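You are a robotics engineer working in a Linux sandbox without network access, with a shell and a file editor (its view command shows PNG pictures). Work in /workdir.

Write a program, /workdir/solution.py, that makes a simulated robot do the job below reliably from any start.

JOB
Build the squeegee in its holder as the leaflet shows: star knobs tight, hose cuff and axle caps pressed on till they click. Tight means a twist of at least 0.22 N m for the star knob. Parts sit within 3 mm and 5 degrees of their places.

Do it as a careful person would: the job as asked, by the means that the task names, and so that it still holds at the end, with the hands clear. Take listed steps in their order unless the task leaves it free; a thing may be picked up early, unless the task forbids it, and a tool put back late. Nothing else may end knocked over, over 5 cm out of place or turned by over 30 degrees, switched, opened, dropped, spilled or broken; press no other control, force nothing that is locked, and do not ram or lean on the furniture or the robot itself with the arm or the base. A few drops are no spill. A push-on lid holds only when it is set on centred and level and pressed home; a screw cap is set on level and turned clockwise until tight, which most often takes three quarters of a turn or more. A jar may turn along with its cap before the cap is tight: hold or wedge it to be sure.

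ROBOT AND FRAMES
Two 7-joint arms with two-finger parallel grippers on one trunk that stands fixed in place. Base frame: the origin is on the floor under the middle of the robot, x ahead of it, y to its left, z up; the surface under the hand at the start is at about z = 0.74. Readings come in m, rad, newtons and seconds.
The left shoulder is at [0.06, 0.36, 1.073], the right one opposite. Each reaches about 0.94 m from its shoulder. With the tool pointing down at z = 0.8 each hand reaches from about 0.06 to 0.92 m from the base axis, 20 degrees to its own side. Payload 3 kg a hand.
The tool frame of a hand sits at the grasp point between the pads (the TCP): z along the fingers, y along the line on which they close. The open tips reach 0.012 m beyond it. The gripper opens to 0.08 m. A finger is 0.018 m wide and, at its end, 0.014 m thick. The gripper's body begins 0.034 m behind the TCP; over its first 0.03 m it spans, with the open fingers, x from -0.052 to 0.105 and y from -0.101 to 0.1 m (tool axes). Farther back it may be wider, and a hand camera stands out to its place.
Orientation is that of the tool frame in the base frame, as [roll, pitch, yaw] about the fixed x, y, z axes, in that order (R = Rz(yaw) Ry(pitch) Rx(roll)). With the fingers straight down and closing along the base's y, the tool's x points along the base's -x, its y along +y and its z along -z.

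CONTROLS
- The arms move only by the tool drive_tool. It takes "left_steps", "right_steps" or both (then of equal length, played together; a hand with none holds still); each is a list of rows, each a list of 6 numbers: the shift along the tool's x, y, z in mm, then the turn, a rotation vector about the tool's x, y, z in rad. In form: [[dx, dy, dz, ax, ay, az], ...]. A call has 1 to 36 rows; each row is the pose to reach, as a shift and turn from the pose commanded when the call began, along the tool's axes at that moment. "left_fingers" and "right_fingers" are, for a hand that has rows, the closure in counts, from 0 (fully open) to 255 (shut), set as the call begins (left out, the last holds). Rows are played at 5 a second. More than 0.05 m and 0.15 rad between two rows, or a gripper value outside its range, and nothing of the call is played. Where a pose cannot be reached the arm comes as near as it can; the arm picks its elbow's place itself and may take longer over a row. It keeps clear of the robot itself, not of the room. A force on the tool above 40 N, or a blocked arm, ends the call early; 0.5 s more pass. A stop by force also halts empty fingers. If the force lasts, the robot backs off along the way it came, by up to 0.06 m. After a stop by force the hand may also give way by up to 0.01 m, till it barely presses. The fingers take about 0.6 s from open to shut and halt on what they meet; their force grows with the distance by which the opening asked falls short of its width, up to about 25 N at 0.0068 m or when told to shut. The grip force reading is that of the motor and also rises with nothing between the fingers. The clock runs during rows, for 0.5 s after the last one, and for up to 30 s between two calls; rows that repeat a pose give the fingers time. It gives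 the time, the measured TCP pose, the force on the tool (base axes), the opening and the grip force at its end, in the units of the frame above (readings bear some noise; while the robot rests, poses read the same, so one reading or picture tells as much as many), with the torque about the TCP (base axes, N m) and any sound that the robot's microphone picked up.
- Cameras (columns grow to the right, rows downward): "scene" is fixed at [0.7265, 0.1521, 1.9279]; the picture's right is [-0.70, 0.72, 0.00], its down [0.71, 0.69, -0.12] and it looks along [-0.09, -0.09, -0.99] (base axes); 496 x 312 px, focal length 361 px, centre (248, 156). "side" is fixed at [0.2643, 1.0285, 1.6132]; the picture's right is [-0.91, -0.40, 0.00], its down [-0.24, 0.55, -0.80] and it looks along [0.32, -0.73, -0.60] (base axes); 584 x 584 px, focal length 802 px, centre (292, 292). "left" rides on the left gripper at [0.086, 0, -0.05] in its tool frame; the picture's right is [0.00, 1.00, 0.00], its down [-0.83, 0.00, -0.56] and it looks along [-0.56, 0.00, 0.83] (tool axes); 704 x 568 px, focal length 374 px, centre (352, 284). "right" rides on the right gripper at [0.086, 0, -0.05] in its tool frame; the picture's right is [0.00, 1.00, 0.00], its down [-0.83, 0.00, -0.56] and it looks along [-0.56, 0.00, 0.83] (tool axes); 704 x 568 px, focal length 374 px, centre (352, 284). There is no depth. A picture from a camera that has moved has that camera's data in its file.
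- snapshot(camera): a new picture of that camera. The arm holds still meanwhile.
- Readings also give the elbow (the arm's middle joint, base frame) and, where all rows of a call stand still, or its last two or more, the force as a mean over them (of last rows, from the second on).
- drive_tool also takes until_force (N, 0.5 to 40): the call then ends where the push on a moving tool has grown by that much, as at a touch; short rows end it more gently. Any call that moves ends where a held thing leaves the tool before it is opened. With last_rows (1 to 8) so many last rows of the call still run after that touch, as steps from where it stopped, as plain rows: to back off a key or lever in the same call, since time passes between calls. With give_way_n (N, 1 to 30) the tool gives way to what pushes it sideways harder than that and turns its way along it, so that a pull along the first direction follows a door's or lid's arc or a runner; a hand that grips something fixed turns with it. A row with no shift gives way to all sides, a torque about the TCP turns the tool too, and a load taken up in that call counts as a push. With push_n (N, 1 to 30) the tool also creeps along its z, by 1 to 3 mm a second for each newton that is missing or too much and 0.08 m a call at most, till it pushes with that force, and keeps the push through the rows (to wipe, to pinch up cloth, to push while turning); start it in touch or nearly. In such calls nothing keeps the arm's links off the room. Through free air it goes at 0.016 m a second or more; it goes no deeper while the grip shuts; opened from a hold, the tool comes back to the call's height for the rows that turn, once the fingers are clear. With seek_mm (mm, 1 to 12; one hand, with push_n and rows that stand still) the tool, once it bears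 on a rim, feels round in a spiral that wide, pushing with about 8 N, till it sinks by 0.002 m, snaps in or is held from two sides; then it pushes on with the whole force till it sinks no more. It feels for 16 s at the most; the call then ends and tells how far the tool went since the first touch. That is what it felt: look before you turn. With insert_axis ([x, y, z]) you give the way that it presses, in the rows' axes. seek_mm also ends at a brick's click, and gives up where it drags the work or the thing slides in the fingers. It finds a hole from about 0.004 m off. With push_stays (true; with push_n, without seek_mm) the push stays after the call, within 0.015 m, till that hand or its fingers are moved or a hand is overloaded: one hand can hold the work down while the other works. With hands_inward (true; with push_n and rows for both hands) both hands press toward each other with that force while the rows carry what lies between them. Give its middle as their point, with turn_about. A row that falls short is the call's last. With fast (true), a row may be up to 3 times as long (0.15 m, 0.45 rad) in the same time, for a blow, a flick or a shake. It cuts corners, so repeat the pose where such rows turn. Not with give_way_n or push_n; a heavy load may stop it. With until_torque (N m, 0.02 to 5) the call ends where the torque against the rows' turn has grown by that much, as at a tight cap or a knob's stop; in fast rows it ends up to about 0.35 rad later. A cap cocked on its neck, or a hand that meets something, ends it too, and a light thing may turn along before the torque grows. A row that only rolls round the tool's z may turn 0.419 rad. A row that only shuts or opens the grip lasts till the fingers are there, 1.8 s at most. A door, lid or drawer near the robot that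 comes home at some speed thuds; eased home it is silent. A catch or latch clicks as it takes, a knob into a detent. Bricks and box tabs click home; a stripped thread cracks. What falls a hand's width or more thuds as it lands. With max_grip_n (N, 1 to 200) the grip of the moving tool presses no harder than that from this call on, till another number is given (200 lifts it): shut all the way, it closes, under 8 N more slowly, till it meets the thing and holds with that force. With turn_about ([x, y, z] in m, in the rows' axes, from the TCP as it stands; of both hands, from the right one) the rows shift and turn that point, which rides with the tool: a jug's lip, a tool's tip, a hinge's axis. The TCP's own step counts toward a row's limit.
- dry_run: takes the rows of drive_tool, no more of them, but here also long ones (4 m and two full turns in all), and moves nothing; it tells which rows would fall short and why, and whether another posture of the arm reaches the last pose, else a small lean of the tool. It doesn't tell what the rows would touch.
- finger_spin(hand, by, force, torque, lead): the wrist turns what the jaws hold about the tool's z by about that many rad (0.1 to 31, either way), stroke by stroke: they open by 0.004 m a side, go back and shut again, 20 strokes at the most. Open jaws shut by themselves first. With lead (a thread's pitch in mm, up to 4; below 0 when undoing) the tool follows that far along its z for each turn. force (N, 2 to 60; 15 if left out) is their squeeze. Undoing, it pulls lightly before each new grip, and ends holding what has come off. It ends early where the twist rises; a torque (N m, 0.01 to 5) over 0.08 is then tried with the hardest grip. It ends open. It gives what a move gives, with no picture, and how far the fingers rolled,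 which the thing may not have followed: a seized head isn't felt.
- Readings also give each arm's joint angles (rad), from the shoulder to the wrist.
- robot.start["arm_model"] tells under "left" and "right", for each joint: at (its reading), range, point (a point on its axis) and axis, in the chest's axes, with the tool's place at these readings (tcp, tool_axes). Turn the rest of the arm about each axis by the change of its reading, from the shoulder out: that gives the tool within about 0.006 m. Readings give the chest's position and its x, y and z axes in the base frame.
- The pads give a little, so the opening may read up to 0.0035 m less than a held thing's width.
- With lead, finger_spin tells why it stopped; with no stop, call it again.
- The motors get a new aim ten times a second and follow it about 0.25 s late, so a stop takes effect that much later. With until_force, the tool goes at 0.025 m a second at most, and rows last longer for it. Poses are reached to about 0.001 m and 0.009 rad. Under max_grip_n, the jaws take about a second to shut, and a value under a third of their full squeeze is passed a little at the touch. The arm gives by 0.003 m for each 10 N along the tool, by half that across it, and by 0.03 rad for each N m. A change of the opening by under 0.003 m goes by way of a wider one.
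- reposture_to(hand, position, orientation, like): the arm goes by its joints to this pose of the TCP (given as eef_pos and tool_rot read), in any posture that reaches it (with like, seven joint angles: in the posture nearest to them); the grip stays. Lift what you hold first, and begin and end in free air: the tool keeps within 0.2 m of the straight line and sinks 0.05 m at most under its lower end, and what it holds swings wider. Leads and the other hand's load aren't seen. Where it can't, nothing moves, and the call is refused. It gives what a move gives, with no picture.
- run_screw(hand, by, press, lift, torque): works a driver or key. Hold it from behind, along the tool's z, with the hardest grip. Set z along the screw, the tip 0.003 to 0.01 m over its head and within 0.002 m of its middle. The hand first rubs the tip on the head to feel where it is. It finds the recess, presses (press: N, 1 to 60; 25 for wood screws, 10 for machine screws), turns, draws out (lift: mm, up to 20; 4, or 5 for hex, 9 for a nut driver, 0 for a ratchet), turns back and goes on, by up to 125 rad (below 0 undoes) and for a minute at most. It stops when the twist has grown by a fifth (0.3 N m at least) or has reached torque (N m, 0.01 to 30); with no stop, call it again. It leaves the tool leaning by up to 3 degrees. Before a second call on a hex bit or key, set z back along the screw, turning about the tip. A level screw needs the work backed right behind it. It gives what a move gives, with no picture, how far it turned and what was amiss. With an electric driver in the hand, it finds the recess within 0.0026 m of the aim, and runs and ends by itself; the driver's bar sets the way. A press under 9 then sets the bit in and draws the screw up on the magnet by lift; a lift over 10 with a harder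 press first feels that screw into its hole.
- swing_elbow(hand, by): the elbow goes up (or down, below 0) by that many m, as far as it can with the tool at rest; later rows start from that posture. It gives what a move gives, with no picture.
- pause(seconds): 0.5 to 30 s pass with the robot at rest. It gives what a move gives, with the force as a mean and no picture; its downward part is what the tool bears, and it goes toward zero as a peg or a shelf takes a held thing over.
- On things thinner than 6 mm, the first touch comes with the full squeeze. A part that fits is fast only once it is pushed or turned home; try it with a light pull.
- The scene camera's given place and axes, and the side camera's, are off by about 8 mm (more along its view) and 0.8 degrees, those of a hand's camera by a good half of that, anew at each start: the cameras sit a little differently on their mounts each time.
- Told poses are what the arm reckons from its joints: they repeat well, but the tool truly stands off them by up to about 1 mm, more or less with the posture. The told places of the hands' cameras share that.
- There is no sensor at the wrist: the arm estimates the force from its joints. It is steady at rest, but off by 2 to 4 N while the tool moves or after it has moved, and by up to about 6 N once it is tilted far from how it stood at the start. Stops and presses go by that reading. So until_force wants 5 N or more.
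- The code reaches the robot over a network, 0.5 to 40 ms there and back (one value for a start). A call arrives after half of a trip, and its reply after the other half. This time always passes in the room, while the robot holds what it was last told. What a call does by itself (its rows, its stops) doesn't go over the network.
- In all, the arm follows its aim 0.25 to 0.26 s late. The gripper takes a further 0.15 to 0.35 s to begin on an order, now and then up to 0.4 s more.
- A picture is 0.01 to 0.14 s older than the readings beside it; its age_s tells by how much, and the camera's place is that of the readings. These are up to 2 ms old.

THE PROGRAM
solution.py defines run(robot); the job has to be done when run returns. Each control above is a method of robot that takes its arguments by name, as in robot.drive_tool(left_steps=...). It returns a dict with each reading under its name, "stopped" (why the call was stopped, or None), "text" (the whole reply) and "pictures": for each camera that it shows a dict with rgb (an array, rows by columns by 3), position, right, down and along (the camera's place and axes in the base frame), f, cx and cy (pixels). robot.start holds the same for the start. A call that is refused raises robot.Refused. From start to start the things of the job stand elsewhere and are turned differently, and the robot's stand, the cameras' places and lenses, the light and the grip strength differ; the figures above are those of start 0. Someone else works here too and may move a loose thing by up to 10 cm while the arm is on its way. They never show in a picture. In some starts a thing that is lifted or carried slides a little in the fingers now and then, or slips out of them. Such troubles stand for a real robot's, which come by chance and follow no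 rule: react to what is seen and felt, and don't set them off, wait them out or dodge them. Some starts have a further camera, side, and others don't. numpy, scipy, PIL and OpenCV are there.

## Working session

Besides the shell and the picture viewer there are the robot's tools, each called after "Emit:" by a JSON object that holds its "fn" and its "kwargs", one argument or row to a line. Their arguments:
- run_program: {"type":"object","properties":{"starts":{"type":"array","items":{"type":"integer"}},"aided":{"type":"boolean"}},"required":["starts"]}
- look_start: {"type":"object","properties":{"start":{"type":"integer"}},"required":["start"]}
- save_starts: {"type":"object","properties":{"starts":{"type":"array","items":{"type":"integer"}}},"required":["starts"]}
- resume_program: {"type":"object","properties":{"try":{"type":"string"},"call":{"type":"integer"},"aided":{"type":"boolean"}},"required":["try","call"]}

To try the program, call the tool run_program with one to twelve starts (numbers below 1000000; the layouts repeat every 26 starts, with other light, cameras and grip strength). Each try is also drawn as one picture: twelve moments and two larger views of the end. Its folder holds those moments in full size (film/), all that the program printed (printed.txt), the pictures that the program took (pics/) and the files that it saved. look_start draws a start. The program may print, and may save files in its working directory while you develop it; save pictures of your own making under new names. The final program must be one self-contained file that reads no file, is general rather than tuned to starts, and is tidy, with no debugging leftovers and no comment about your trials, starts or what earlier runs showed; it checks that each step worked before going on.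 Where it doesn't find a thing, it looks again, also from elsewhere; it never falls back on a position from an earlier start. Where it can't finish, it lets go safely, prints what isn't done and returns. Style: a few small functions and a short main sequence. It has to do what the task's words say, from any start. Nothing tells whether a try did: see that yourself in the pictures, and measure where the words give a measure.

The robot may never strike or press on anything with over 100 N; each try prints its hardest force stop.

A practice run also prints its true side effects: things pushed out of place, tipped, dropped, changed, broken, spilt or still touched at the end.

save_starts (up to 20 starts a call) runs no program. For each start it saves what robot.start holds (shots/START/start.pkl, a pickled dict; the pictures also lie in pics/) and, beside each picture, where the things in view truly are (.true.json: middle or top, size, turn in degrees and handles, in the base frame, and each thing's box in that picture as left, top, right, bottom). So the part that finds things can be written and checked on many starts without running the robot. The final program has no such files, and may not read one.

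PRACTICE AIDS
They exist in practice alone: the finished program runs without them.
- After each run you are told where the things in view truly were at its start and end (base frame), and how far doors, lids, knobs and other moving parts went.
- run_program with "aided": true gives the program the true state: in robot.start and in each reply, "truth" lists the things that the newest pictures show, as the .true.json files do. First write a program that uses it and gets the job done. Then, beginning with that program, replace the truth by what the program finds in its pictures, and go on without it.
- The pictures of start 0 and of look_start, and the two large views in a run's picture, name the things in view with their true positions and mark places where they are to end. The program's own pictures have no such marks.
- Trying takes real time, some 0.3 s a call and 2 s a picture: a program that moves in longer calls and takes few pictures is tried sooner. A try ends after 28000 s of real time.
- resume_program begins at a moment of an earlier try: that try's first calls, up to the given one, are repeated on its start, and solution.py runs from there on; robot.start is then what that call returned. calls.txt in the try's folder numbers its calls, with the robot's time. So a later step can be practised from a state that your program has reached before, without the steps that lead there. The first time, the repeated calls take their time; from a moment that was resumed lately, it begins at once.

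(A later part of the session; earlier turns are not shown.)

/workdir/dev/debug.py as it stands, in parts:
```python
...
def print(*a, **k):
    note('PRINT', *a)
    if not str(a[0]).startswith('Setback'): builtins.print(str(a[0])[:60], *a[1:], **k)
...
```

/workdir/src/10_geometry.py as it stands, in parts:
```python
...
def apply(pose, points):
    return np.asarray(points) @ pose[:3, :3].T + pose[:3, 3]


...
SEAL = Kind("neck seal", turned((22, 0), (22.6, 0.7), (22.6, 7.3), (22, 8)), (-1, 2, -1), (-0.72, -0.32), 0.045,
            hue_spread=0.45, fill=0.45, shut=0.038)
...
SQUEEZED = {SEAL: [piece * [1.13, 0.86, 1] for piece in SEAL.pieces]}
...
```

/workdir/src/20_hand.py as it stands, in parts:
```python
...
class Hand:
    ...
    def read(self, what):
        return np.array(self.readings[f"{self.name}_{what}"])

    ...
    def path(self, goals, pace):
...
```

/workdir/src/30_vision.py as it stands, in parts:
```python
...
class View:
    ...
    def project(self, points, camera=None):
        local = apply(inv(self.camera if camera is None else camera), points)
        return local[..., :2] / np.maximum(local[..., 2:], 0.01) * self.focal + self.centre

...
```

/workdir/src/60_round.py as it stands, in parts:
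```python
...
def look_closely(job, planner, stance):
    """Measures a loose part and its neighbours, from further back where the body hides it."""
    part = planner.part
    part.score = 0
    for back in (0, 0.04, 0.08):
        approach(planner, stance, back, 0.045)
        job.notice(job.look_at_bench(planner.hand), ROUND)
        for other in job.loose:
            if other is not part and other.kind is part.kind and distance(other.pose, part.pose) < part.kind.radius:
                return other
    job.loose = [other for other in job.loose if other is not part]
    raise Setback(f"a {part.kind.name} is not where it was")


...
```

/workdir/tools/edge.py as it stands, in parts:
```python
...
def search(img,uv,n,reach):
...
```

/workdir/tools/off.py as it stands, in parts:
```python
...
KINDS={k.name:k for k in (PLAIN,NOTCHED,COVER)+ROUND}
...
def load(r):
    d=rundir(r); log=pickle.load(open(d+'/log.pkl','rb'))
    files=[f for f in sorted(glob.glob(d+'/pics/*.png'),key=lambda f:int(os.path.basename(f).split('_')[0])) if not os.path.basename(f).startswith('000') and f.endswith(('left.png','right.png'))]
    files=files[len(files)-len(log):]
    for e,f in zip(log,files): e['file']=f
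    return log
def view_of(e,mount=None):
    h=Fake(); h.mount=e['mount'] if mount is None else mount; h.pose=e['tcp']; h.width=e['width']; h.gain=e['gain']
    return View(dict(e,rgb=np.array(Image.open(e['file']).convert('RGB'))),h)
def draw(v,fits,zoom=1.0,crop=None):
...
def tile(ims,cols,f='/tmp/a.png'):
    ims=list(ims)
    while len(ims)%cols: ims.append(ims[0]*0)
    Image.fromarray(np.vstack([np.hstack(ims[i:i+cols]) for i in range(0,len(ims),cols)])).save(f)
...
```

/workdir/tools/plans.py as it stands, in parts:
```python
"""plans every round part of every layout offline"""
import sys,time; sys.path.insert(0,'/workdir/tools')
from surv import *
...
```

Emit:
{"fn": "run_program", "kwargs": {
  "starts": [1,2,7,10,11,13,14,15,16,17,18,21]
}}

```text
start 1: the program ran to its end; ended at 896 s after 480 calls; force stops 0; side effects: none; picture: runs/021_start1/film.png
truly, at the start (base frame, m): notched rubber strip middle [0.657, -0.077, 0.764], turned -90.0 degrees; plain rubber strip middle [0.602, -0.032, 0.764], turned -89.0 degrees; clamp cover middle [0.733, -0.053, 0.744], turned -89.0 degrees; thick washer middle [0.625, 0.424, 0.744], turned 2.0 degrees; thick washer middle [0.683, 0.204, 0.744], turned 137.0 degrees; thick washer middle [0.777, -0.271, 0.744], turned -158.0 degrees; thick washer middle [0.676, -0.482, 0.744], turned 13.0 degrees; flanged bush middle [0.652, 0.484, 0.75], turned -83.0 degrees; bumper wheel middle [0.762, 0.2, 0.748], turned 156.0 degrees; flanged bush middle [0.861, -0.319, 0.75], turned 39.0 degrees; bumper wheel middle [0.669, -0.398, 0.748], turned -109.0 degrees; neck seal middle [0.641, 0.276, 0.744], turned 59.0 degrees; debris grid middle [0.83, -0.427, 0.749], turned 103.0 degrees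; star knob middle [0.626, 0.207, 0.753], turned -76.0 degrees; star knob middle [0.724, 0.29, 0.753], turned 113.0 degrees; star knob middle [0.725, -0.304, 0.753], turned -93.0 degrees
truly, at the end (base frame, m): notched rubber strip middle [0.84, -0.05, 0.777], turned -90.0 degrees; plain rubber strip middle [0.795, -0.05, 0.777], turned -90.0 degrees; clamp cover middle [0.817, -0.05, 0.805], turned -90.0 degrees; thick washer middle [0.82, 0.084, 0.814], turned -23.0 degrees; thick washer middle [0.808, 0.01, 0.814], turned 126.0 degrees; thick washer middle [0.809, -0.11, 0.814], turned -147.0 degrees; thick washer middle [0.82, -0.186, 0.814], turned 37.0 degrees; flanged bush middle [0.84, 0.155, 0.802], turned -64.0 degrees; bumper wheel middle [0.84, 0.155, 0.803], turned -69.0 degrees; bumper wheel middle [0.669, -0.399, 0.748], turned -109.0 degrees; neck seal middle [0.615, 0.005, 0.744], turned 52.0 degrees; debris grid middle [0.805, -0.05, 0.839], turned 131.0 degrees; star knob middle [0.626, 0.207, 0.753], turned -76.0 degrees; star knob middle [0.724, 0.29, 0.753], turned 113.0 degrees; star knob middle [0.725, -0.304, 0.753], turned -93.0 degrees; star knob middle [0.639, -0.311, 0.753], turned 70.0 degrees
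The squeegee is built.
real s 1534 cpu 86

start 2: the program ran to its end; ended at 999 s after 512 calls; force stops 0; side effects: none; picture: runs/021_start2/film.png
truly, at the start (base frame, m): notched rubber strip middle [0.657, 0.05, 0.764], turned -90.0 degrees; plain rubber strip middle [0.602, 0.009, 0.764], turned -89.0 degrees; clamp cover middle [0.732, 0.05, 0.744], turned -89.0 degrees; thick washer middle [0.701, 0.452, 0.744], turned 97.0 degrees; thick washer middle [0.699, 0.299, 0.744], turned -159.0 degrees; thick washer middle [0.753, -0.154, 0.744], turned -166.0 degrees; thick washer middle [0.808, -0.173, 0.744], turned 161.0 degrees; flanged bush middle [0.68, 0.369, 0.75], turned -52.0 degrees; bumper wheel middle [0.863, 0.296, 0.748], turned 87.0 degrees; flanged bush middle [0.812, -0.469, 0.75], turned -88.0 degrees; bumper wheel middle [0.638, -0.324, 0.748], turned 83.0 degrees; neck seal middle [0.671, 0.517, 0.744], turned 124.0 degrees; debris grid middle [0.856, -0.302, 0.749], turned 169.0 degrees; star knob middle [0.783, 0.385, 0.753], turned -180.0 degrees; star knob middle [0.614, 0.29, 0.753], turned 18.0 degrees; star knob middle [0.766, -0.23, 0.753], turned -34.0 degrees
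truly, at the end (base frame, m): 
The squeegee is built.
real s 1606 cpu 114

start 7: the program ran to its end; ended at 1031 s after 511 calls; force stops 0; side effects: none; picture: runs/021_start7/film.png
truly, at the start (base frame, m): notched rubber strip middle [0.657, 0.0, 0.764], turned -90.0 degrees; plain rubber strip middle [0.603, 0.0, 0.764], turned -91.0 degrees; clamp cover middle [0.72, 0.0, 0.744], turned -90.0 degrees; thick washer middle [0.662, 0.407, 0.744], turned -56.0 degrees; thick washer middle [0.743, 0.229, 0.744], turned -98.0 degrees; thick washer middle [0.723, -0.207, 0.744], turned -110.0 degrees; thick washer middle [0.684, -0.416, 0.744], turned 73.0 degrees; flanged bush middle [0.695, 0.501, 0.75], turned 145.0 degrees; bumper wheel middle [0.737, 0.29, 0.748], turned 170.0 degrees; flanged bush middle [0.59, -0.24, 0.75], turned -2.0 degrees; bumper wheel middle [0.645, -0.55, 0.748], turned 162.0 degrees; neck seal middle [0.844, 0.27, 0.744], turned 53.0 degrees; debris grid middle [0.824, -0.223, 0.749], turned 90.0 degrees; star knob middle [0.781, 0.403, 0.753], turned 110.0 degrees; star knob middle [0.599, 0.462, 0.753], turned -95.0 degrees; star knob middle [0.898, -0.257, 0.753], turned -88.0 degrees
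truly, at the end (base frame, m): notched rubber strip middle [0.84, 0.001, 0.777], turned -90.0 degrees; plain rubber strip middle [0.795, 0.001, 0.777], turned -90.0 degrees; clamp cover middle [0.816, -0.001, 0.805], turned -90.0 degrees; thick washer middle [0.82, 0.135, 0.814], turned -74.0 degrees; thick washer middle [0.808, 0.06, 0.814], turned -124.0 degrees; thick washer middle [0.809, -0.061, 0.814], turned -85.0 degrees; thick washer middle [0.821, -0.135, 0.814], turned 94.0 degrees; flanged bush middle [0.84, 0.205, 0.802], turned 151.0 degrees; bumper wheel middle [0.841, -0.205, 0.803], turned 80.0 degrees; flanged bush middle [0.841, -0.205, 0.802], turned -33.0 degrees; bumper wheel middle [0.645, -0.55, 0.748], turned 162.0 degrees; neck seal middle [0.886, 0.335, 0.744], turned -109.0 degrees; debris grid middle [0.805, 0.0, 0.839], turned 30.0 degrees; star knob middle [0.781, 0.403, 0.753], turned 110.0 degrees; star knob middle [0.599, 0.462, 0.753], turned -95.0 degrees; star knob middle [0.898, -0.257, 0.753], turned -88.0 degrees
The squeegee is built.
real s 1717 cpu 94

start 10: the program ran to its end; ended at 1196 s after 601 calls; force stops 0; side effects: none; picture: runs/021_start10/film.png
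truly, at the start (base frame, m): notched rubber strip middle [0.657, 0.05, 0.764], turned -90.0 degrees; plain rubber strip middle [0.588, 0.049, 0.764], turned -98.0 degrees; clamp cover middle [0.734, 0.048, 0.744], turned -91.0 degrees; thick washer middle [0.717, 0.559, 0.744], turned 165.0 degrees; thick washer middle [0.615, 0.42, 0.744], turned -21.0 degrees; thick washer middle [0.842, -0.274, 0.744], turned -118.0 degrees; thick washer middle [0.611, -0.399, 0.744], turned -4.0 degrees; flanged bush middle [0.708, 0.361, 0.75], turned -9.0 degrees; bumper wheel middle [0.703, 0.293, 0.748], turned -84.0 degrees; flanged bush middle [0.635, -0.165, 0.75], turned -85.0 degrees; bumper wheel middle [0.703, -0.199, 0.748], turned -91.0 degrees; neck seal middle [0.679, 0.465, 0.744], turned -163.0 degrees; debris grid middle [0.7, -0.364, 0.749], turned -105.0 degrees; star knob middle [0.878, 0.335, 0.753], turned 156.0 degrees; star knob middle [0.599, 0.286, 0.753], turned 18.0 degrees; star knob middle [0.616, -0.258, 0.753], turned 150.0 degrees
truly, at the end (base frame, m): notched rubber strip middle [0.839, 0.05, 0.777], turned -90.0 degrees; plain rubber strip middle [0.795, 0.051, 0.777], turned -90.0 degrees; clamp cover middle [0.817, 0.05, 0.805], turned -90.0 degrees; thick washer middle [0.82, 0.185, 0.814], turned 135.0 degrees; thick washer middle [0.808, 0.11, 0.814], turned -45.0 degrees; thick washer middle [0.808, -0.01, 0.814], turned -113.0 degrees; thick washer middle [0.821, -0.086, 0.814], turned 20.0 degrees; flanged bush middle [0.841, 0.255, 0.802], turned 12.0 degrees; bumper wheel middle [0.841, 0.255, 0.803], turned -44.0 degrees; bumper wheel middle [0.703, -0.199, 0.748], turned -91.0 degrees; neck seal middle [0.681, 0.468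, 0.744], turned -162.0 degrees; debris grid middle [0.805, 0.05, 0.839], turned -72.0 degrees; star knob middle [0.878, 0.335, 0.753], turned 156.0 degrees; star knob middle [0.599, 0.286, 0.753], turned 18.0 degrees; star knob middle [0.616, -0.258, 0.753], turned 150.0 degrees; star knob middle [0.655, -0.454, 0.753], turned 29.0 degrees
The squeegee is built.
real s 1864 cpu 137

start 11: the program ran to its end; ended at 964 s after 498 calls; force stops 0; side effects: none; picture: runs/021_start11/film.png
truly, at the start (base frame, m): notched rubber strip middle [0.657, 0.05, 0.764], turned -90.0 degrees; plain rubber strip middle [0.602, 0.059, 0.764], turned -92.0 degrees; clamp cover middle [0.72, 0.05, 0.744], turned -90.0 degrees; thick washer middle [0.839, 0.263, 0.744], turned 72.0 degrees; thick washer middle [0.769, 0.469, 0.744], turned -2.0 degrees; thick washer middle [0.815, -0.18, 0.744], turned -139.0 degrees; thick washer middle [0.668, -0.181, 0.744], turned -109.0 degrees; flanged bush middle [0.72, 0.38, 0.75], turned -144.0 degrees; bumper wheel middle [0.822, 0.407, 0.748], turned -2.0 degrees; flanged bush middle [0.581, -0.248, 0.75], turned 125.0 degrees; bumper wheel middle [0.751, -0.421, 0.748], turned 128.0 degrees; neck seal middle [0.69, 0.46, 0.744], turned -167.0 degrees; debris grid middle [0.633, -0.466, 0.749], turned -69.0 degrees; star knob middle [0.814, 0.317, 0.753], turned 163.0 degrees; star knob middle [0.69, 0.301, 0.753], turned -174.0 degrees; star knob middle [0.893, -0.31, 0.753], turned -86.0 degrees
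truly, at the end (base frame, m): notched rubber strip middle [0.839, 0.05, 0.777], turned -90.0 degrees; plain rubber strip middle [0.796, 0.051, 0.777], turned -90.0 degrees; clamp cover middle [0.817, 0.05, 0.805], turned -90.0 degrees; thick washer middle [0.839, 0.263, 0.744], turned 72.0 degrees; thick washer middle [0.82, 0.185, 0.814], turned -22.0 degrees; thick washer middle [0.809, -0.01, 0.814], turned -142.0 degrees; thick washer middle [0.808, 0.11, 0.814], turned -86.0 degrees; flanged bush middle [0.84, 0.255, 0.802], turned -123.0 degrees; bumper wheel middle [0.656, -0.001, 0.748], turned -44.0 degrees; flanged bush middle [0.841, -0.155, 0.802], turned 83.0 degrees; bumper wheel middle [0.751, -0.421, 0.748], turned 128.0 degrees; neck seal middle [0.69, 0.462, 0.744], turned -168.0 degrees; star knob middle [0.814, 0.317, 0.753], turned 163.0 degrees; star knob middle [0.69, 0.301, 0.753], turned -174.0 degrees; star knob middle [0.893, -0.31, 0.753], turned -86.0 degrees; star knob middle [0.737, -0.331, 0.753], turned 162.0 degrees
The squeegee is built.
real s 1517 cpu 106

start 13: the program ran to its end; ended at 955 s after 521 calls; force stops 0; side effects: none; picture: runs/021_start13/film.png
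truly, at the start (base frame, m): notched rubber strip middle [0.707, 0.0, 0.764], turned -90.0 degrees; plain rubber strip middle [0.662, 0.0, 0.764], turned -90.0 degrees; clamp cover middle [0.788, 0.011, 0.744], turned -94.0 degrees; thick washer middle [0.847, 0.213, 0.744], turned 169.0 degrees; thick washer middle [0.727, 0.393, 0.744], turned -31.0 degrees; thick washer middle [0.866, -0.272, 0.744], turned -151.0 degrees; thick washer middle [0.827, -0.414, 0.744], turned 71.0 degrees; flanged bush middle [0.827, 0.449, 0.75], turned -114.0 degrees; bumper wheel middle [0.735, 0.265, 0.748], turned 138.0 degrees; flanged bush middle [0.696, -0.413, 0.75], turned -80.0 degrees; bumper wheel middle [0.779, -0.312, 0.748], turned -148.0 degrees; neck seal middle [0.834, 0.361, 0.744], turned 57.0 degrees; debris grid middle [0.648, -0.255, 0.749], turned 101.0 degrees; star knob middle [0.729, 0.45, 0.753], turned -43.0 degrees; star knob middle [0.653, 0.216, 0.753], turned -104.0 degrees; star knob middle [0.766, -0.204, 0.753], turned 102.0 degrees
truly, at the end (base frame, m): notched rubber strip middle [0.89, 0.001, 0.777], turned -90.0 degrees; plain rubber strip middle [0.845, 0.0, 0.777], turned -90.0 degrees; clamp cover middle [0.867, -0.001, 0.805], turned -90.0 degrees; thick washer middle [0.857, 0.06, 0.814], turned 163.0 degrees; thick washer middle [0.87, 0.135, 0.814], turned -79.0 degrees; thick washer middle [0.858, -0.06, 0.814], turned -152.0 degrees; thick washer middle [0.87, -0.135, 0.814], turned 90.0 degrees; flanged bush middle [0.89, 0.205, 0.802], turned -146.0 degrees; bumper wheel middle [0.734, -0.036, 0.748], turned 109.0 degrees; flanged bush middle [0.891, -0.205, 0.802], turned -50.0 degrees; bumper wheel middle [0.779,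 -0.312, 0.748], turned -148.0 degrees; neck seal middle [0.836, 0.362, 0.744], turned 59.0 degrees; debris grid middle [0.855, 0.0, 0.839], turned 124.0 degrees; star knob middle [0.729, 0.45, 0.753], turned -43.0 degrees; star knob middle [0.653, 0.216, 0.753], turned -104.0 degrees; star knob middle [0.766, -0.204, 0.753], turned 102.0 degrees
The squeegee is built.
real s 1623 cpu 97

start 14: the program ran to its end; ended at 961 s after 512 calls; force stops 0; side effects: none; picture: runs/021_start14/film.png
truly, at the start (base frame, m): notched rubber strip middle [0.655, 0.064, 0.764], turned -90.0 degrees; plain rubber strip middle [0.595, 0.055, 0.764], turned -87.0 degrees; clamp cover middle [0.731, 0.041, 0.744], turned -91.0 degrees; thick washer middle [0.881, 0.316, 0.744], turned 23.0 degrees; thick washer middle [0.765, 0.272, 0.744], turned 125.0 degrees; thick washer middle [0.719, -0.42, 0.744], turned -83.0 degrees; thick washer middle [0.674, -0.353, 0.744], turned -149.0 degrees; flanged bush middle [0.815, 0.312, 0.75], turned 137.0 degrees; bumper wheel middle [0.67, 0.318, 0.748], turned -5.0 degrees; flanged bush middle [0.728, -0.303, 0.75], turned 145.0 degrees; bumper wheel middle [0.875, -0.281, 0.748], turned -70.0 degrees; neck seal middle [0.76, 0.567, 0.744], turned -2.0 degrees; debris grid middle [0.603, -0.355, 0.749], turned -62.0 degrees; star knob middle [0.749, 0.354, 0.753], turned -168.0 degrees; star knob middle [0.731, 0.422, 0.753], turned 86.0 degrees; star knob middle [0.788, -0.283, 0.753], turned 47.0 degrees
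truly, at the end (base frame, m): notched rubber strip middle [0.84, 0.05, 0.777], turned -90.0 degrees; plain rubber strip middle [0.795, 0.05, 0.777], turned -90.0 degrees; clamp cover middle [0.818, 0.049, 0.805], turned -90.0 degrees; thick washer middle [0.808, 0.109, 0.814], turned -22.0 degrees; thick washer middle [0.821, 0.184, 0.814], turned 120.0 degrees; thick washer middle [0.821, -0.085, 0.814], turned -58.0 degrees; thick washer middle [0.809, -0.01, 0.814], turned -110.0 degrees; flanged bush middle [0.841, 0.255, 0.802], turned 178.0 degrees; bumper wheel middle [0.842, -0.157, 0.8], turned -124.0 degrees; flanged bush middle [0.728, -0.303, 0.75], turned 145.0 degrees; bumper wheel middle [0.875, -0.281, 0.748], turned -70.0 degrees; neck seal middle [0.76, 0.568, 0.744], turned -2.0 degrees; debris grid middle [0.805, 0.05, 0.839], turned -34.0 degrees; star knob middle [0.749, 0.354, 0.753], turned -168.0 degrees; star knob middle [0.731, 0.422, 0.753], turned 86.0 degrees; star knob middle [0.788, -0.283, 0.753], turned 47.0 degrees
The squeegee is built.
real s 1587 cpu 102

start 15: the program ran to its end; ended at 828 s after 436 calls; force stops 0; side effects: none; picture: runs/021_start15/film.png
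truly, at the start (base frame, m): notched rubber strip middle [0.657, -0.05, 0.764], turned -90.0 degrees; plain rubber strip middle [0.612, -0.05, 0.764], turned -90.0 degrees; clamp cover middle [0.737, -0.03, 0.744], turned -91.0 degrees; thick washer middle [0.617, 0.212, 0.744], turned 110.0 degrees; thick washer middle [0.592, 0.406, 0.744], turned 104.0 degrees; thick washer middle [0.729, -0.313, 0.744], turned 173.0 degrees; thick washer middle [0.734, -0.269, 0.744], turned -113.0 degrees; flanged bush middle [0.672, 0.299, 0.75], turned 53.0 degrees; bumper wheel middle [0.691, 0.22, 0.748], turned -66.0 degrees; flanged bush middle [0.566, -0.159, 0.75], turned 15.0 degrees; bumper wheel middle [0.92, -0.305, 0.748], turned -96.0 degrees; neck seal middle [0.724, 0.387, 0.744], turned 31.0 degrees; debris grid middle [0.614, -0.549, 0.749], turned 79.0 degrees; star knob middle [0.832, 0.247, 0.753], turned 30.0 degrees; star knob middle [0.861, 0.328, 0.753], turned -110.0 degrees; star knob middle [0.668, -0.385, 0.753], turned 106.0 degrees
truly, at the end (base frame, m): notched rubber strip middle [0.839, -0.05, 0.777], turned -90.0 degrees; plain rubber strip middle [0.795, -0.05, 0.777], turned -90.0 degrees; clamp cover middle [0.817, -0.05, 0.805], turned -90.0 degrees; thick washer middle [0.808, 0.01, 0.814], turned 100.0 degrees; thick washer middle [0.821, 0.085, 0.814], turned 79.0 degrees; thick washer middle [0.82, -0.185, 0.814], turned -156.0 degrees; thick washer middle [0.808, -0.11, 0.814], turned -177.0 degrees; flanged bush middle [0.841, 0.155, 0.802], turned 89.0 degrees; bumper wheel middle [0.84, -0.255, 0.803], turned -25.0 degrees; flanged bush middle [0.84, -0.255, 0.802], turned -29.0 degrees; bumper wheel middle [0.92, -0.305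, 0.748], turned -96.0 degrees; neck seal middle [0.721, 0.333, 0.744], turned 29.0 degrees; debris grid middle [0.805, -0.05, 0.839], turned 120.0 degrees; star knob middle [0.832, 0.247, 0.753], turned 30.0 degrees; star knob middle [0.861, 0.328, 0.753], turned -110.0 degrees; star knob middle [0.668, -0.385, 0.753], turned 106.0 degrees
The squeegee is built.
real s 1469 cpu 81

start 16: the program ran to its end; ended at 1574 s after 744 calls; force stops 0; side effects: none; picture: runs/021_start16/film.png
truly, at the start (base frame, m): notched rubber strip middle [0.653, -0.081, 0.764], turned -90.0 degrees; plain rubber strip middle [0.594, -0.095, 0.764], turned -92.0 degrees; clamp cover middle [0.72, -0.05, 0.744], turned -90.0 degrees; thick washer middle [0.67, 0.15, 0.744], turned 136.0 degrees; thick washer middle [0.648, 0.438, 0.744], turned -28.0 degrees; thick washer middle [0.812, -0.394, 0.744], turned -156.0 degrees; thick washer middle [0.613, -0.306, 0.744], turned 151.0 degrees; flanged bush middle [0.673, 0.251, 0.75], turned -149.0 degrees; bumper wheel middle [0.731, 0.163, 0.748], turned -87.0 degrees; flanged bush middle [0.892, -0.386, 0.75], turned -161.0 degrees; bumper wheel middle [0.792, -0.293, 0.748], turned 167.0 degrees; neck seal middle [0.713, 0.349, 0.744], turned -34.0 degrees; debris grid middle [0.785, -0.479, 0.749], turned -81.0 degrees; star knob middle [0.735, 0.254, 0.753], turned 12.0 degrees; star knob middle [0.587, 0.114, 0.753], turned -77.0 degrees; star knob middle [0.627, -0.371, 0.753], turned -165.0 degrees
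truly, at the end (base frame, m): notched rubber strip middle [0.839, -0.049, 0.777], turned -90.0 degrees; plain rubber strip middle [0.796, -0.051, 0.777], turned -90.0 degrees; clamp cover middle [0.817, -0.05, 0.805], turned -90.0 degrees; thick washer middle [0.808, 0.009, 0.814], turned 130.0 degrees; thick washer middle [0.821, 0.085, 0.814], turned -56.0 degrees; thick washer middle [0.821, -0.186, 0.814], turned -140.0 degrees; thick washer middle [0.808, -0.111, 0.814], turned 164.0 degrees; flanged bush middle [0.841, 0.155, 0.802], turned -109.0 degrees; bumper wheel middle [0.842, 0.155, 0.803], turned -41.0 degrees; flanged bush middle [0.84, -0.255, 0.802], turned 164.0 degrees; bumper wheel middle [0.84, -0.256, 0.803], turned -131.0 degrees; neck seal middle [0.712, 0.348, 0.744], turned -33.0 degrees; debris grid middle [0.999, -0.057, 0.751], turned 7.0 degrees; star knob middle [0.735, 0.254, 0.753], turned 12.0 degrees; star knob middle [0.587, 0.114, 0.753], turned -77.0 degrees; star knob middle [0.627, -0.371, 0.753], turned -165.0 degrees
The squeegee is built.
real s 2236 cpu 211

start 17: the program ran to its end; ended at 855 s after 457 calls; force stops 0; side effects: none; picture: runs/021_start17/film.png
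truly, at the start (base frame, m): notched rubber strip middle [0.657, 0.15, 0.764], turned -90.0 degrees; plain rubber strip middle [0.612, 0.15, 0.764], turned -90.0 degrees; clamp cover middle [0.74, 0.144, 0.744], turned -87.0 degrees; thick washer middle [0.786, 0.617, 0.744], turned 29.0 degrees; thick washer middle [0.568, 0.233, 0.744], turned -173.0 degrees; thick washer middle [0.639, -0.073, 0.744], turned -54.0 degrees; thick washer middle [0.804, -0.089, 0.744], turned 173.0 degrees; flanged bush middle [0.649, 0.373, 0.75], turned -85.0 degrees; bumper wheel middle [0.891, 0.287, 0.748], turned 20.0 degrees; flanged bush middle [0.873, -0.265, 0.75], turned 38.0 degrees; bumper wheel middle [0.831, -0.164, 0.748], turned -52.0 degrees; neck seal middle [0.648, 0.539, 0.744], turned 64.0 degrees; debris grid middle [0.608, -0.234, 0.749], turned -93.0 degrees; star knob middle [0.704, 0.395, 0.753], turned -20.0 degrees; star knob middle [0.719, 0.472, 0.753], turned 175.0 degrees; star knob middle [0.755, -0.288, 0.753], turned 42.0 degrees
truly, at the end (base frame, m): notched rubber strip middle [0.839, 0.152, 0.777], turned -90.0 degrees; plain rubber strip middle [0.796, 0.151, 0.777], turned -90.0 degrees; clamp cover middle [0.817, 0.151, 0.805], turned -90.0 degrees; thick washer middle [0.82, 0.285, 0.814], turned 4.0 degrees; thick washer middle [0.808, 0.21, 0.814], turned -171.0 degrees; thick washer middle [0.809, 0.09, 0.814], turned -36.0 degrees; thick washer middle [0.821, 0.014, 0.814], turned 179.0 degrees; flanged bush middle [0.84, 0.355, 0.802], turned -56.0 degrees; bumper wheel middle [0.891, 0.287, 0.748], turned 20.0 degrees; flanged bush middle [0.841, -0.055, 0.802], turned 68.0 degrees; bumper wheel middle [0.841, -0.056,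 0.803], turned -119.0 degrees; neck seal middle [0.65, 0.538, 0.744], turned 64.0 degrees; debris grid middle [0.805, 0.15, 0.839], turned -61.0 degrees; star knob middle [0.704, 0.395, 0.753], turned -20.0 degrees; star knob middle [0.719, 0.472, 0.753], turned 175.0 degrees; star knob middle [0.755, -0.288, 0.753], turned 42.0 degrees
The squeegee is built.
real s 1502 cpu 84

start 18: the program ran to its end; ended at 1228 s after 591 calls; force stops 0; side effects: wj sq seal on the floor; picture: runs/021_start18/film.png
truly, at the start (base frame, m): notched rubber strip middle [0.655, 0.063, 0.764], turned -89.0 degrees; plain rubber strip middle [0.575, 0.063, 0.764], turned -90.0 degrees; clamp cover middle [0.72, 0.05, 0.744], turned -90.0 degrees; thick washer middle [0.786, 0.387, 0.744], turned 4.0 degrees; thick washer middle [0.645, 0.408, 0.744], turned -180.0 degrees; thick washer middle [0.632, -0.141, 0.744], turned 76.0 degrees; thick washer middle [0.621, -0.215, 0.744], turned 22.0 degrees; flanged bush middle [0.751, 0.581, 0.75], turned -173.0 degrees; bumper wheel middle [0.841, 0.303, 0.748], turned -133.0 degrees; flanged bush middle [0.642, -0.39, 0.75], turned 119.0 degrees; bumper wheel middle [0.721, -0.259, 0.748], turned -158.0 degrees; neck seal middle [0.74, 0.312, 0.744], turned -92.0 degrees; debris grid middle [0.77, -0.151, 0.749], turned 174.0 degrees; star knob middle [0.713, 0.252, 0.753], turned 8.0 degrees; star knob middle [0.623, 0.348, 0.753], turned 84.0 degrees; star knob middle [0.687, -0.164, 0.753], turned -29.0 degrees
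truly, at the end (base frame, m): notched rubber strip middle [0.839, 0.051, 0.777], turned -90.0 degrees; plain rubber strip middle [0.795, 0.051, 0.777], turned -90.0 degrees; clamp cover middle [0.818, 0.05, 0.805], turned -90.0 degrees; thick washer middle [0.808, 0.11, 0.814], turned -17.0 degrees; thick washer middle [0.82, 0.185, 0.814], turned 162.0 degrees; thick washer middle [0.807, -0.01, 0.814], turned 92.0 degrees; thick washer middle [0.82, -0.086, 0.814], turned 27.0 degrees; flanged bush middle [0.841, 0.255, 0.802], turned -169.0 degrees; bumper wheel middle [0.656, -0.001, 0.748], turned -83.0 degrees; flanged bush middle [0.84, -0.156, 0.802], turned 91.0 degrees; bumper wheel middle [0.721, -0.259, 0.748], turned -158.0 degrees; neck seal middle [-1.504, 0.474, 0.022], turned -6.0 degrees; debris grid middle [0.805, 0.05, 0.839], turned -173.0 degrees; star knob middle [0.713, 0.252, 0.753], turned 6.0 degrees; star knob middle [0.623, 0.348, 0.753], turned 84.0 degrees; star knob middle [0.687, -0.164, 0.753], turned -29.0 degrees
The squeegee is built.
real s 1931 cpu 133

start 21: the program ran to its end; ended at 1938 s after 921 calls; force stops 0; side effects: none; picture: runs/021_start21/film.png
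truly, at the start (base frame, m): notched rubber strip middle [0.657, 0.05, 0.764], turned -90.0 degrees; plain rubber strip middle [0.589, -0.053, 0.764], turned -89.0 degrees; clamp cover middle [0.726, 0.062, 0.744], turned -90.0 degrees; thick washer middle [0.694, 0.515, 0.744], turned -166.0 degrees; thick washer middle [0.901, 0.343, 0.744], turned 134.0 degrees; thick washer middle [0.598, -0.407, 0.744], turned 57.0 degrees; thick washer middle [0.651, -0.201, 0.744], turned -93.0 degrees; flanged bush middle [0.667, 0.427, 0.75], turned 31.0 degrees; bumper wheel middle [0.696, 0.317, 0.748], turned -6.0 degrees; flanged bush middle [0.774, -0.425, 0.75], turned -2.0 degrees; bumper wheel middle [0.748, -0.201, 0.748], turned -71.0 degrees; neck seal middle [0.744, 0.46, 0.744], turned 97.0 degrees; debris grid middle [0.698, -0.384, 0.749], turned -124.0 degrees; star knob middle [0.675, 0.577, 0.753], turned -19.0 degrees; star knob middle [0.776, 0.344, 0.753], turned -100.0 degrees; star knob middle [0.726, -0.305, 0.753], turned 2.0 degrees
truly, at the end (base frame, m): notched rubber strip middle [0.602, 0.046, 0.756], turned -83.0 degrees; plain rubber strip middle [0.796, 0.05, 0.777], turned -90.0 degrees; clamp cover middle [0.666, 0.064, 0.744], turned -84.0 degrees; thick washer middle [0.82, 0.184, 0.796], turned 168.0 degrees; thick washer middle [0.82, 0.185, 0.804], turned 107.0 degrees; thick washer middle [0.809, -0.011, 0.796], turned 87.0 degrees; thick washer middle [0.807, 0.11, 0.796], turned -67.0 degrees; flanged bush middle [0.655, 0.099, 0.759], turned 1.0 degrees; bumper wheel middle [0.655, -0.097, 0.764], turned -42.0 degrees; flanged bush middle [0.656, 0.001, 0.759], turned 34.0 degrees; bumper wheel middle [0.748, -0.202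, 0.748], turned -71.0 degrees; neck seal middle [0.805, 0.05, 0.803], turned 40.0 degrees; debris grid middle [0.805, 0.049, 0.839], turned -95.0 degrees; star knob middle [0.675, 0.577, 0.753], turned -19.0 degrees; star knob middle [0.776, 0.344, 0.753], turned -100.0 degrees; star knob middle [0.726, -0.305, 0.753], turned 2.0 degrees
The squeegee is built.
real s 2719 cpu 289
```

```bash
cd /workdir; for d in runs/021_*; do L=$((${d##*start} % 26)); cp $d/layout.pkl dev/layout_$L.pkl; done
cat > tools/sb.py <<'E'
"""compact list of setbacks per run"""
import sys,re
for d in sys.argv[1:]:
    out=[]; step=''
    for l in open(d+'/trace.txt'):
        m=re.match(r'\[(\d+) c(\d+) v(-?\d+) \d+\] (.*)',l)
        if not m: 
            if 'Error' in l: out.append(l.strip()[:80])
            continue
        t,c,v,r=m.groups()
        if r.startswith('STEP'): step=r.split()[1]+r.split()[-1]
        elif r.startswith('LOOSE'): out.append('n='+r.split()[1])
        elif 'Setback' in r:
            r=r.split('Setback: ')[1].rstrip('.')
            for a,b in (('has slid in the fingers','slid'),('is not where it was','moved'),('did not go home','nothome'),("can't get at",'noplan'),('struck','struck'),('missed','missed'),('did not go on','noton'),('did not click','noclick'),('was found','notfound'),('was not found','notfound'),("don't fit",'nofit'),('was stopped','STOPPED'),('did not enter','noenter'),('not tighten','nottight')):
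                if a in r: r=b
            out.append(f'{step}:{r[:30]}@c{c}v{v}')
        elif 'GAVE UP' in r: out.append('X')
        elif 'thud' in r: out.append(f'thud@c{c}')
        elif 'passed its limit' in r: out.append(f'40N@c{c}')
        elif 'leaves' in r or 'left the' in r: out.append(f'lost@c{c}')
    s=[]; last=None
    for o in out:
        k=o.split('@')[0]
        if k==last: s[-1]+='+'
        else: s.append(o)
        last=k
    print(d.split('start')[1],' '.join(s))
E
python3 tools/sb.py runs/021_*
```

```text
1 n=17 lost@c80 2cover:STOPPED@c80v24 12seal:slid@c193v45 thud@c210 12seal:slid@c211v48++ X 16wheel:slid@c322v66+ 17wheel:slid@c379v75+++ X
10 n=17 thud@c81 2cover:STOPPED@c81v25 12seal:slid@c197v46+++ X lost@c269 13cuff:STOPPED@c269v57 13cuff:notfound@c309v70++ X 15bush:slid@c411v99 16wheel:slid@c447v105+ 17wheel:slid@c502v114+++ X
11 n=17 4washer:struck@c111v30 6washer:noplan@c150v37+++ X 12seal:slid@c194v46+++ X 16wheel:slid@c320v66 lost@c337 16wheel:STOPPED@c337v68 16wheel:slid@c351v71+ X 17wheel:slid@c399v78+++ X
13 n=17 1strip:struck@c54v19 4washer:slid@c124v34 thud@c213 12seal:slid@c214v49+++ X 16wheel:slid@c341v69+++ X thud@c425 17wheel:STOPPED@c425v81 17wheel:slid@c439v84++ X
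14 n=17 12seal:slid@c179v43+++ X 15bush:slid@c283v60+++ X 16wheel:slid@c354v72+++ X 17wheel:slid@c439v85+ 19cap:noplan@c500v94+++ X
15 n=17 12seal:slid@c193v45 12seal:moved@c213v49 12seal:slid@c227v52+ X 16wheel:slid@c317v66+++ X
16 n=17 1strip:slid@c58v20+ 1strip:struck@c85v25 2cover:the cover did not go over the @c132v35++ 11grid:STOPPED@c268v58 11grid:notfound@c309v70++ X 12seal:slid@c392v96++ lost@c444 12seal:STOPPED@c444v104 X 13cuff:STOPPED@c462v106 13cuff:notfound@c503v118++ X 17wheel:slid@c637v153++ 19cap:noplan@c733v166+++ X
17 n=17 2cover:the cover did not go over the @c83v25 12seal:slid@c203v46+++ X 16wheel:slid@c342v67+++ X
18 n=17 2cover:the cover did not go over the @c83v25+ thud@c220 12seal:slid@c221v49 thud@c222 12seal:notfound@c264v62++ X 16wheel:slid@c401v96+ lost@c440 16wheel:STOPPED@c440v101 16wheel:slid@c456v104 X 17wheel:slid@c493v108+++ X 19cap:noplan@c579v120+++ X
2 n=17 1strip:slid@c57v20+ 6washer:noplan@c169v41+++ X 12seal:slid@c208v50+++ X lost@c345 16wheel:STOPPED@c345v71 17wheel:slid@c409v85+++ X
21 n=17 0strip:missed@c40v15 0strip:slid@c51v18+ 1strip:slid@c96v28+++ X 2cover:struck@c163v41+++ X 3washer:missed@c207v50 6washer:notfound@c299v72+++ X 12seal:slid@c436v113++ lost@c472 12seal:notfound@c514v132 X 14bush:slid@c543v136 14bush:moved@c577v141 14bush:STOPPED@c584v143 14bush:notfound@c623v156 X 15bush:notfound@c659v168+ 15bush:moved@c734v189+ X 16wheel:slid@c777v200 16wheel:STOPPED@c787v201++ X 17wheel:moved@c828v208+ 17wheel:slid@c858v215 17wheel:moved@c878v219 X
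7 n=17 1strip:slid@c57v20 5washer:slid@c147v37 12seal:slid@c225v49+ thud@c268 12seal:slid@c271v55+ X 16wheel:slid@c365v69+++ X 17wheel:slid@c450v82
```

```bash
cd /workdir && cat > tools/pics.py <<'E'
"""tools/pics.py RUN cols zoom size start:view ... -> crops round the last fitted part"""
import sys; sys.path.insert(0,'/workdir/tools')
from off import *
run,cols,zoom,sz=int(sys.argv[1]),int(sys.argv[2]),float(sys.argv[3]),int(sys.argv[4]); ims=[]; logs={}
for a in sys.argv[5:]:
    s,i,*which=a.split(':'); i=int(i)
    if s not in logs: logs[s]=load(f'/workdir/runs/{run:03d}_start{s}')
    e=logs[s][i]; v=view_of(e); fits=[(n,p) for n,_,p,_ in e['fits'] if n!='body']
    if which: fits=[f for f in fits if which[0] in f[0]]
    if e['tag']=='look_at_bench' and not which: fits=[]
    fits=fits[-1:] if which else list({n:(n,p) for n,p in fits}.values())
    c=v.project(apply(fits[0][1],[0,0,KINDS[fits[0][0]].height/2])) if fits and zoom>.75 else (352,284 if zoom<=.75 else 400)
    if e['tag']=='bring':
        for n,p in fits:
            if KINDS[n] in SQUEEZED: KINDS[n]=replace(KINDS[n],pieces=SQUEEZED[KINDS[n]])
    im=draw(v,fits,zoom,(*c,sz)); cv2.putText(im,f"{s}:{i} {e['tag']}",(4,16),0,0.5,(255,0,255),2); ims.append(im); KINDS[SEAL.name]=SEAL
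tile(ims,cols)
E
grep -h "HELD neck\|HELD bumper" runs/021_start{1,10,11,13,14}/trace.txt | sed 's/\[.*HELD//' | sort | awk 'NR%2==0' ; python3 tools/pics.py 21 4 1.0 340 1:45 1:48 10:46 11:46 1:66 1:75 11:66 13:69
```

```text
 bumper wheel 0.23 [2.2, 0.2, 0.2, -0.5, -49.3, -5.0]
 bumper wheel 0.26 [-1.3, -0.3, 0.7, -0.9, 15.5, -8.0]
 bumper wheel 0.27 [-0.6, 0.2, 0.2, 1.8, -3.3, 3.3]
 bumper wheel 0.27 [-1.2, -0.3, -0.4, -0.5, -7.6, 3.6]
 bumper wheel 0.29 [-1.4, -0.0, -0.4, -0.6, 15.6, -0.6]
 bumper wheel 0.31 [-1.3, -0.4, 0.5, -0.5, -19.2, -3.2]
 bumper wheel 0.32 [-1.7, -0.2, 0.9, -0.2, -20.6, -1.5]
 bumper wheel 0.33 [-2.3, -0.4, -0.1, 2.6, -12.6, 5.5]
 bumper wheel 0.34 [0.3, -1.3, -1.8, 2.2, 20.3, 5.4]
 bumper wheel 0.37 [-0.2, -0.7, -1.0, 1.0, 27.4, 4.1]
 bumper wheel 0.38 [-0.4, -0.0, -0.5, 1.2, 16.6, 5.1]
 bumper wheel 0.39 [1.6, 0.2, -2.5, 0.4, 19.3, 0.2]
 bumper wheel 0.41 [-1.2, 0.0, -1.1, 0.9, 27.5, 3.0]
 bumper wheel 0.41 [1.4, 0.2, -2.8, -0.0, 29.1, -1.8]
 bumper wheel 0.44 [0.9, -0.1, 0.4, 0.7, -35.6, 3.2]
 bumper wheel 0.45 [-0.9, -0.2, 0.2, -0.5, 15.7, 0.2]
 bumper wheel 0.46 [0.1, -0.1, -1.8, 2.5, 31.4, 1.8]
 neck seal 0.0 [-0.0, -0.0, -0.0, -0.0, -0.0, 0.0]
 neck seal 0.0 [-0.0, -0.0, 0.0, -0.0, 0.0, 0.0]
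 neck seal 0.0 [0.0, 0.0, 0.0, -0.0, 0.0, 0.0]
 neck seal 0.22 [-3.1, -0.4, 2.1, 0.4, 9.0, 4.6]
 neck seal 0.52 [-5.5, 0.1, 3.0, -0.3, 92.7, -12.1]
 neck seal 0.76 [-2.2, -0.4, -0.4, 0.7, 86.1, 0.3]
 neck seal 0.78 [-2.7, -0.5, -0.4, -0.4, 87.7, -18.0]
 neck seal 0.8 [-2.7, -0.5, 0.1, 1.5, 83.3, 5.9]
 neck seal 0.88 [-2.5, 0.5, 0.1, 0.6, 87.2, 11.7]
 neck seal 0.9 [-2.8, -0.3, 0.6, -0.3, 93.4, -8.6]
```

View /tmp/a.png

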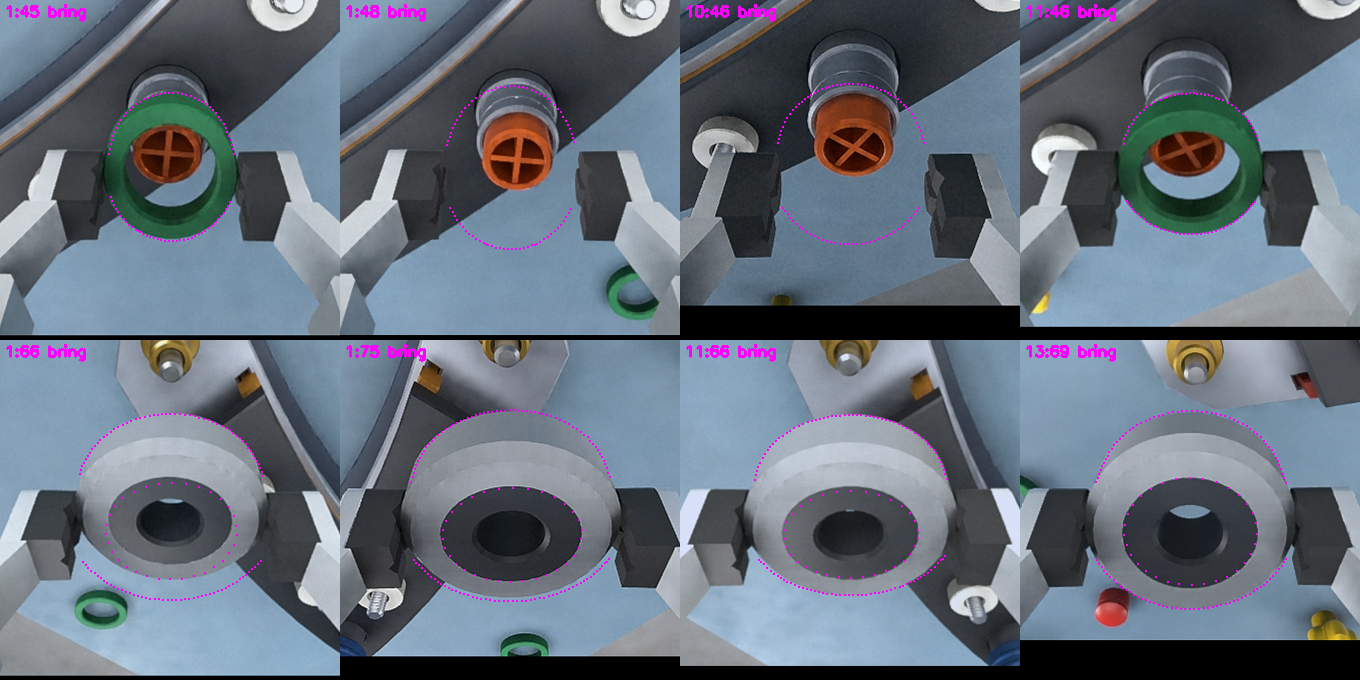

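```bash
cd /workdir && python3 - <<'E'
import glob,re
for d in sorted(glob.glob('runs/021_*')):
    L=open(d+'/trace.txt').read().split('\n'); lean=None; out=[]
    for i,l in enumerate(L):
        if 'PLAN neck' in l: lean=l.split()[-1]
        if 'GRASP neck' in l:
            s=f'lean {lean}'
            for m in L[i+1:i+9]:
                w=re.search(r'\] w (\S+) (\S+)(.*)',m)
                if w and ('take' in m or 'travel' in m or 'hand_over' in m): s+=f' [{w[1]} {w[2]}{w[3][:22]}]'
                if 'HELD' in m: s+=' H'+m.split('seal')[1][:5]; break
                if 'PRINT' in m or 'let_go' in m: break
            out.append(s)
    print(d[-2:],' | '.join(out))
E
```

```text
t1 lean 0.3 [0.0381 2.3 ] [0.0381 1.6 ] H 0.52 | lean 0.3 [0.0384 1.6 ] [0.0379 0.0 heard: thud] H 0.0  | lean 0.1 [0.0379 1.5 ] [0.0379 1.8 ] H 0.94 | lean 0.1 [0.0384 1.8 ] [0.0384 1.3 ] H 0.9 
10 lean 0.1 [0.0376 2.1 ] [0.0376 0.0 ] H 0.0  | lean 0.1 [0.0384 1.6 ] [0.0382 1.3 ] H 0.88 | lean 0.1 [0.0388 1.1 ] [0.0376 0.1 ] H 0.0  | lean 0.1 [0.0382 1.6 ] [0.0382 1.0 ] H 0.88
11 lean 0.1 [0.0382 2.1 ] [0.0382 1.8 ] H 0.73 | lean 0.1 [0.0384 1.4 ] [0.0384 1.9 ] H 0.82 | lean 0.1 [0.0384 1.6 ] [0.0384 1.5 ] H 0.77 | lean 0.1 [0.0361 2.0 ] [0.0377 0.1 ] H 0.0 
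13 lean 0.5 [0.0409 1.0 ] [0.0376 0.1 heard: thud] H 0.0  | lean 0.5 [0.0381 1.7 ] [0.0379 1.3 ] H 0.17 | lean 0.5 [0.0375 0.0 ] [0.0379 1.9 ] H 0.24 | lean 0.5 [0.0382 1.5 ] [0.0382 1.5 ] H 0.22
14 lean 0.1 [0.038 1.4 ] [0.038 1.6 ] H 0.8  | lean 0.1 [0.0384 1.4 ] [0.0384 1.5 ] H 0.78 | lean 0.1 [0.0384 2.1 ] [0.0384 1.7 ] H 0.76 | lean 0.1 [0.0384 1.4 ] [0.0384 1.4 ] H 0.79
15 lean 0.3 [0.0384 1.1 ] [0.0384 1.6 ] H 0.73 | lean 0.3 [0.0384 1.6 ] [0.0384 1.8 ] H 0.8  | lean 0.3 [0.0381 1.3 ] [0.0381 1.5 ] H 0.77
16 lean 0.3 [0.0381 2.0 ] [0.0381 0.7 ] H 0.75 | lean 0.3 [0.0359 1.8 ] [0.0379 0.2 ] H 0.01 | lean 0.3 [0.0382 1.5 ] [0.0382 1.1 ] H 0.76 | lean 0.3 [0.0411 0.7 ] [0.0364 1.1 stopped in row 2 (lef]
17 lean 0.1 [0.0364 2.0 ] [0.0384 0.1 ] H 0.0  | lean 0.1 [0.0384 1.4 ] [0.0384 1.5 ] H 0.7  | lean 0.1 [0.0384 1.6 ] [0.0384 1.9 ] H 0.79 | lean 0.1 [0.0384 1.6 ] [0.0384 1.5 ] H 0.74
18 lean 0.1 [0.0384 1.1 ] [0.0378 0.0 heard: thud] H 0.0 
t2 lean 0.1 [0.0381 1.6 ] [0.0381 1.4 ] H 0.77 | lean 0.1 [0.0384 1.8 ] [0.0384 1.7 ] H 0.84 | lean 0.1 [0.0384 2.0 ] [0.0381 0.1 ] H 0.0  | lean 0.3 [0.0366 1.8 ] [0.0378 0.0 ] H 0.0 
21 lean 0.1 [0.0382 2.0 ] [0.0382 2.1 ] H 0.63 | lean 0.1 [0.0384 1.3 ] [0.0382 1.5 ] H 0.77 | lean 0.1 [0.0384 1.4 ] [0.0438 30.6 ] H 0.13
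t7 lean 0.3 [0.0385 1.4 ] [0.0385 1.4 ] [0.0385 1.5 ] [0.0385 1.5 ] H 0.56 | lean 0.3 [0.0385 2.1 ] [0.0385 1.5 ] [0.0385 1.6 ] H 0.63 | lean 0.5 [0.0381 1.6 ] [0.0377 0.1 heard: thud] [0.0377 0.1 ] [0.0377 0.0 ] H 0.0  | lean 0.2 [0.0381 1.3 ] [0.0381 1.4 ] H 0.77
```

```bash
cd /workdir && python3 - <<'E'
import glob,re
for d in sorted(glob.glob('runs/02[01]_*'))+sorted(glob.glob('runs/01[89]_*')):
    L=open(d+'/trace.txt').read().split('\n'); step=''; took=None
    for i,l in enumerate(L):
        if 'STEP' in l: step=l.split()[-1]
        if 'take>grip' in l or 'pick_arc>grip' in l or 'pick_round>grip' in l: took=l
        m=re.search(r'stopped in row (\d+).*?: (.{30})',l)
        if m and 'force on' not in m[2] and 'torque' not in m[2] and step!='seal' and took:
            p=lambda s: [float(x) for x in re.search(r' p \[(.*?)\]',s)[1].split(',')]
            t=lambda s: int(s[1:].split()[0])
            print(d[5:].replace('_start','/'),step,l.split('] ')[1].split(' p ')[0][:22],'row',m[1],'dt',t(l)-t(took),'d',[round((a-b)*1000) for a,b in zip(p(l),p(took))],'thud' if 'thud' in l else '',m[2])
E
```

```text
020/0 washer r lower>seek 2  {'push row 2 dt 11 d [70, 176, 70]  it sank and bears again, or is
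020/0 washer r lower>seek 2  {'push row 2 dt 10 d [147, 163, 70]  it sank and bears again, or is
020/0 grid r lower>seek 2  {'push row 2 dt 10 d [20, 208, 90]  it sank and bears again, or is
020/12 washer l lower>seek 2  {'push row 2 dt 13 d [36, -195, 70]  it sank and bears again, or is
020/12 washer r lower>seek 2  {'push row 2 dt 14 d [162, 431, 70]  it sank and bears again, or is
020/12 grid r lower>seek 2  {'push row 2 dt 10 d [89, 353, 93]  it sank and bears again, or is
020/19 washer l lower>seek 2  {'push row 2 dt 12 d [32, -247, 70]  it sank and bears again, or is
020/19 washer l lower>seek 2  {'push row 2 dt 14 d [100, -144, 70]  it sank and bears again, or is
020/19 washer r lower>seek 2  {'push row 2 dt 11 d [94, 279, 70]  it sank and bears again, or is
020/19 washer r lower>seek 2  {'push row 2 dt 10 d [250, -87, 70]  it sank and bears again, or is
020/19 grid r lower>seek 2  {'push row 2 dt 16 d [31, 440, 90]  it sank and bears again, or is
020/22 washer l lower>seek 2  {'push row 2 dt 11 d [238, 131, 70]  it sank and bears again, or is
020/24 washer l lower>seek 2  {'push row 2 dt 13 d [180, -207, 70]  it sank and bears again, or is
020/24 washer l lower>seek 2  {'push row 2 dt 14 d [11, -224, 70]  it sank and bears again, or is
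020/24 washer r lower>seek 2  {'push row 2 dt 11 d [122, 282, 70]  it sank and bears again, or is
020/24 grid l lower>seek 2  {'push row 2 dt 12 d [224, 307, 90]  it sank and bears again, or is
020/25 cover l travel>go 14   row 7 dt 2 d [17, 1, 142]  the held thing left the tool; Traceback (most recent call last):
  File "<stdin>", line 11, in <module>
  File "<stdin>", line 9, in <lambda>
TypeError: 'NoneType' object is not subscriptable
```

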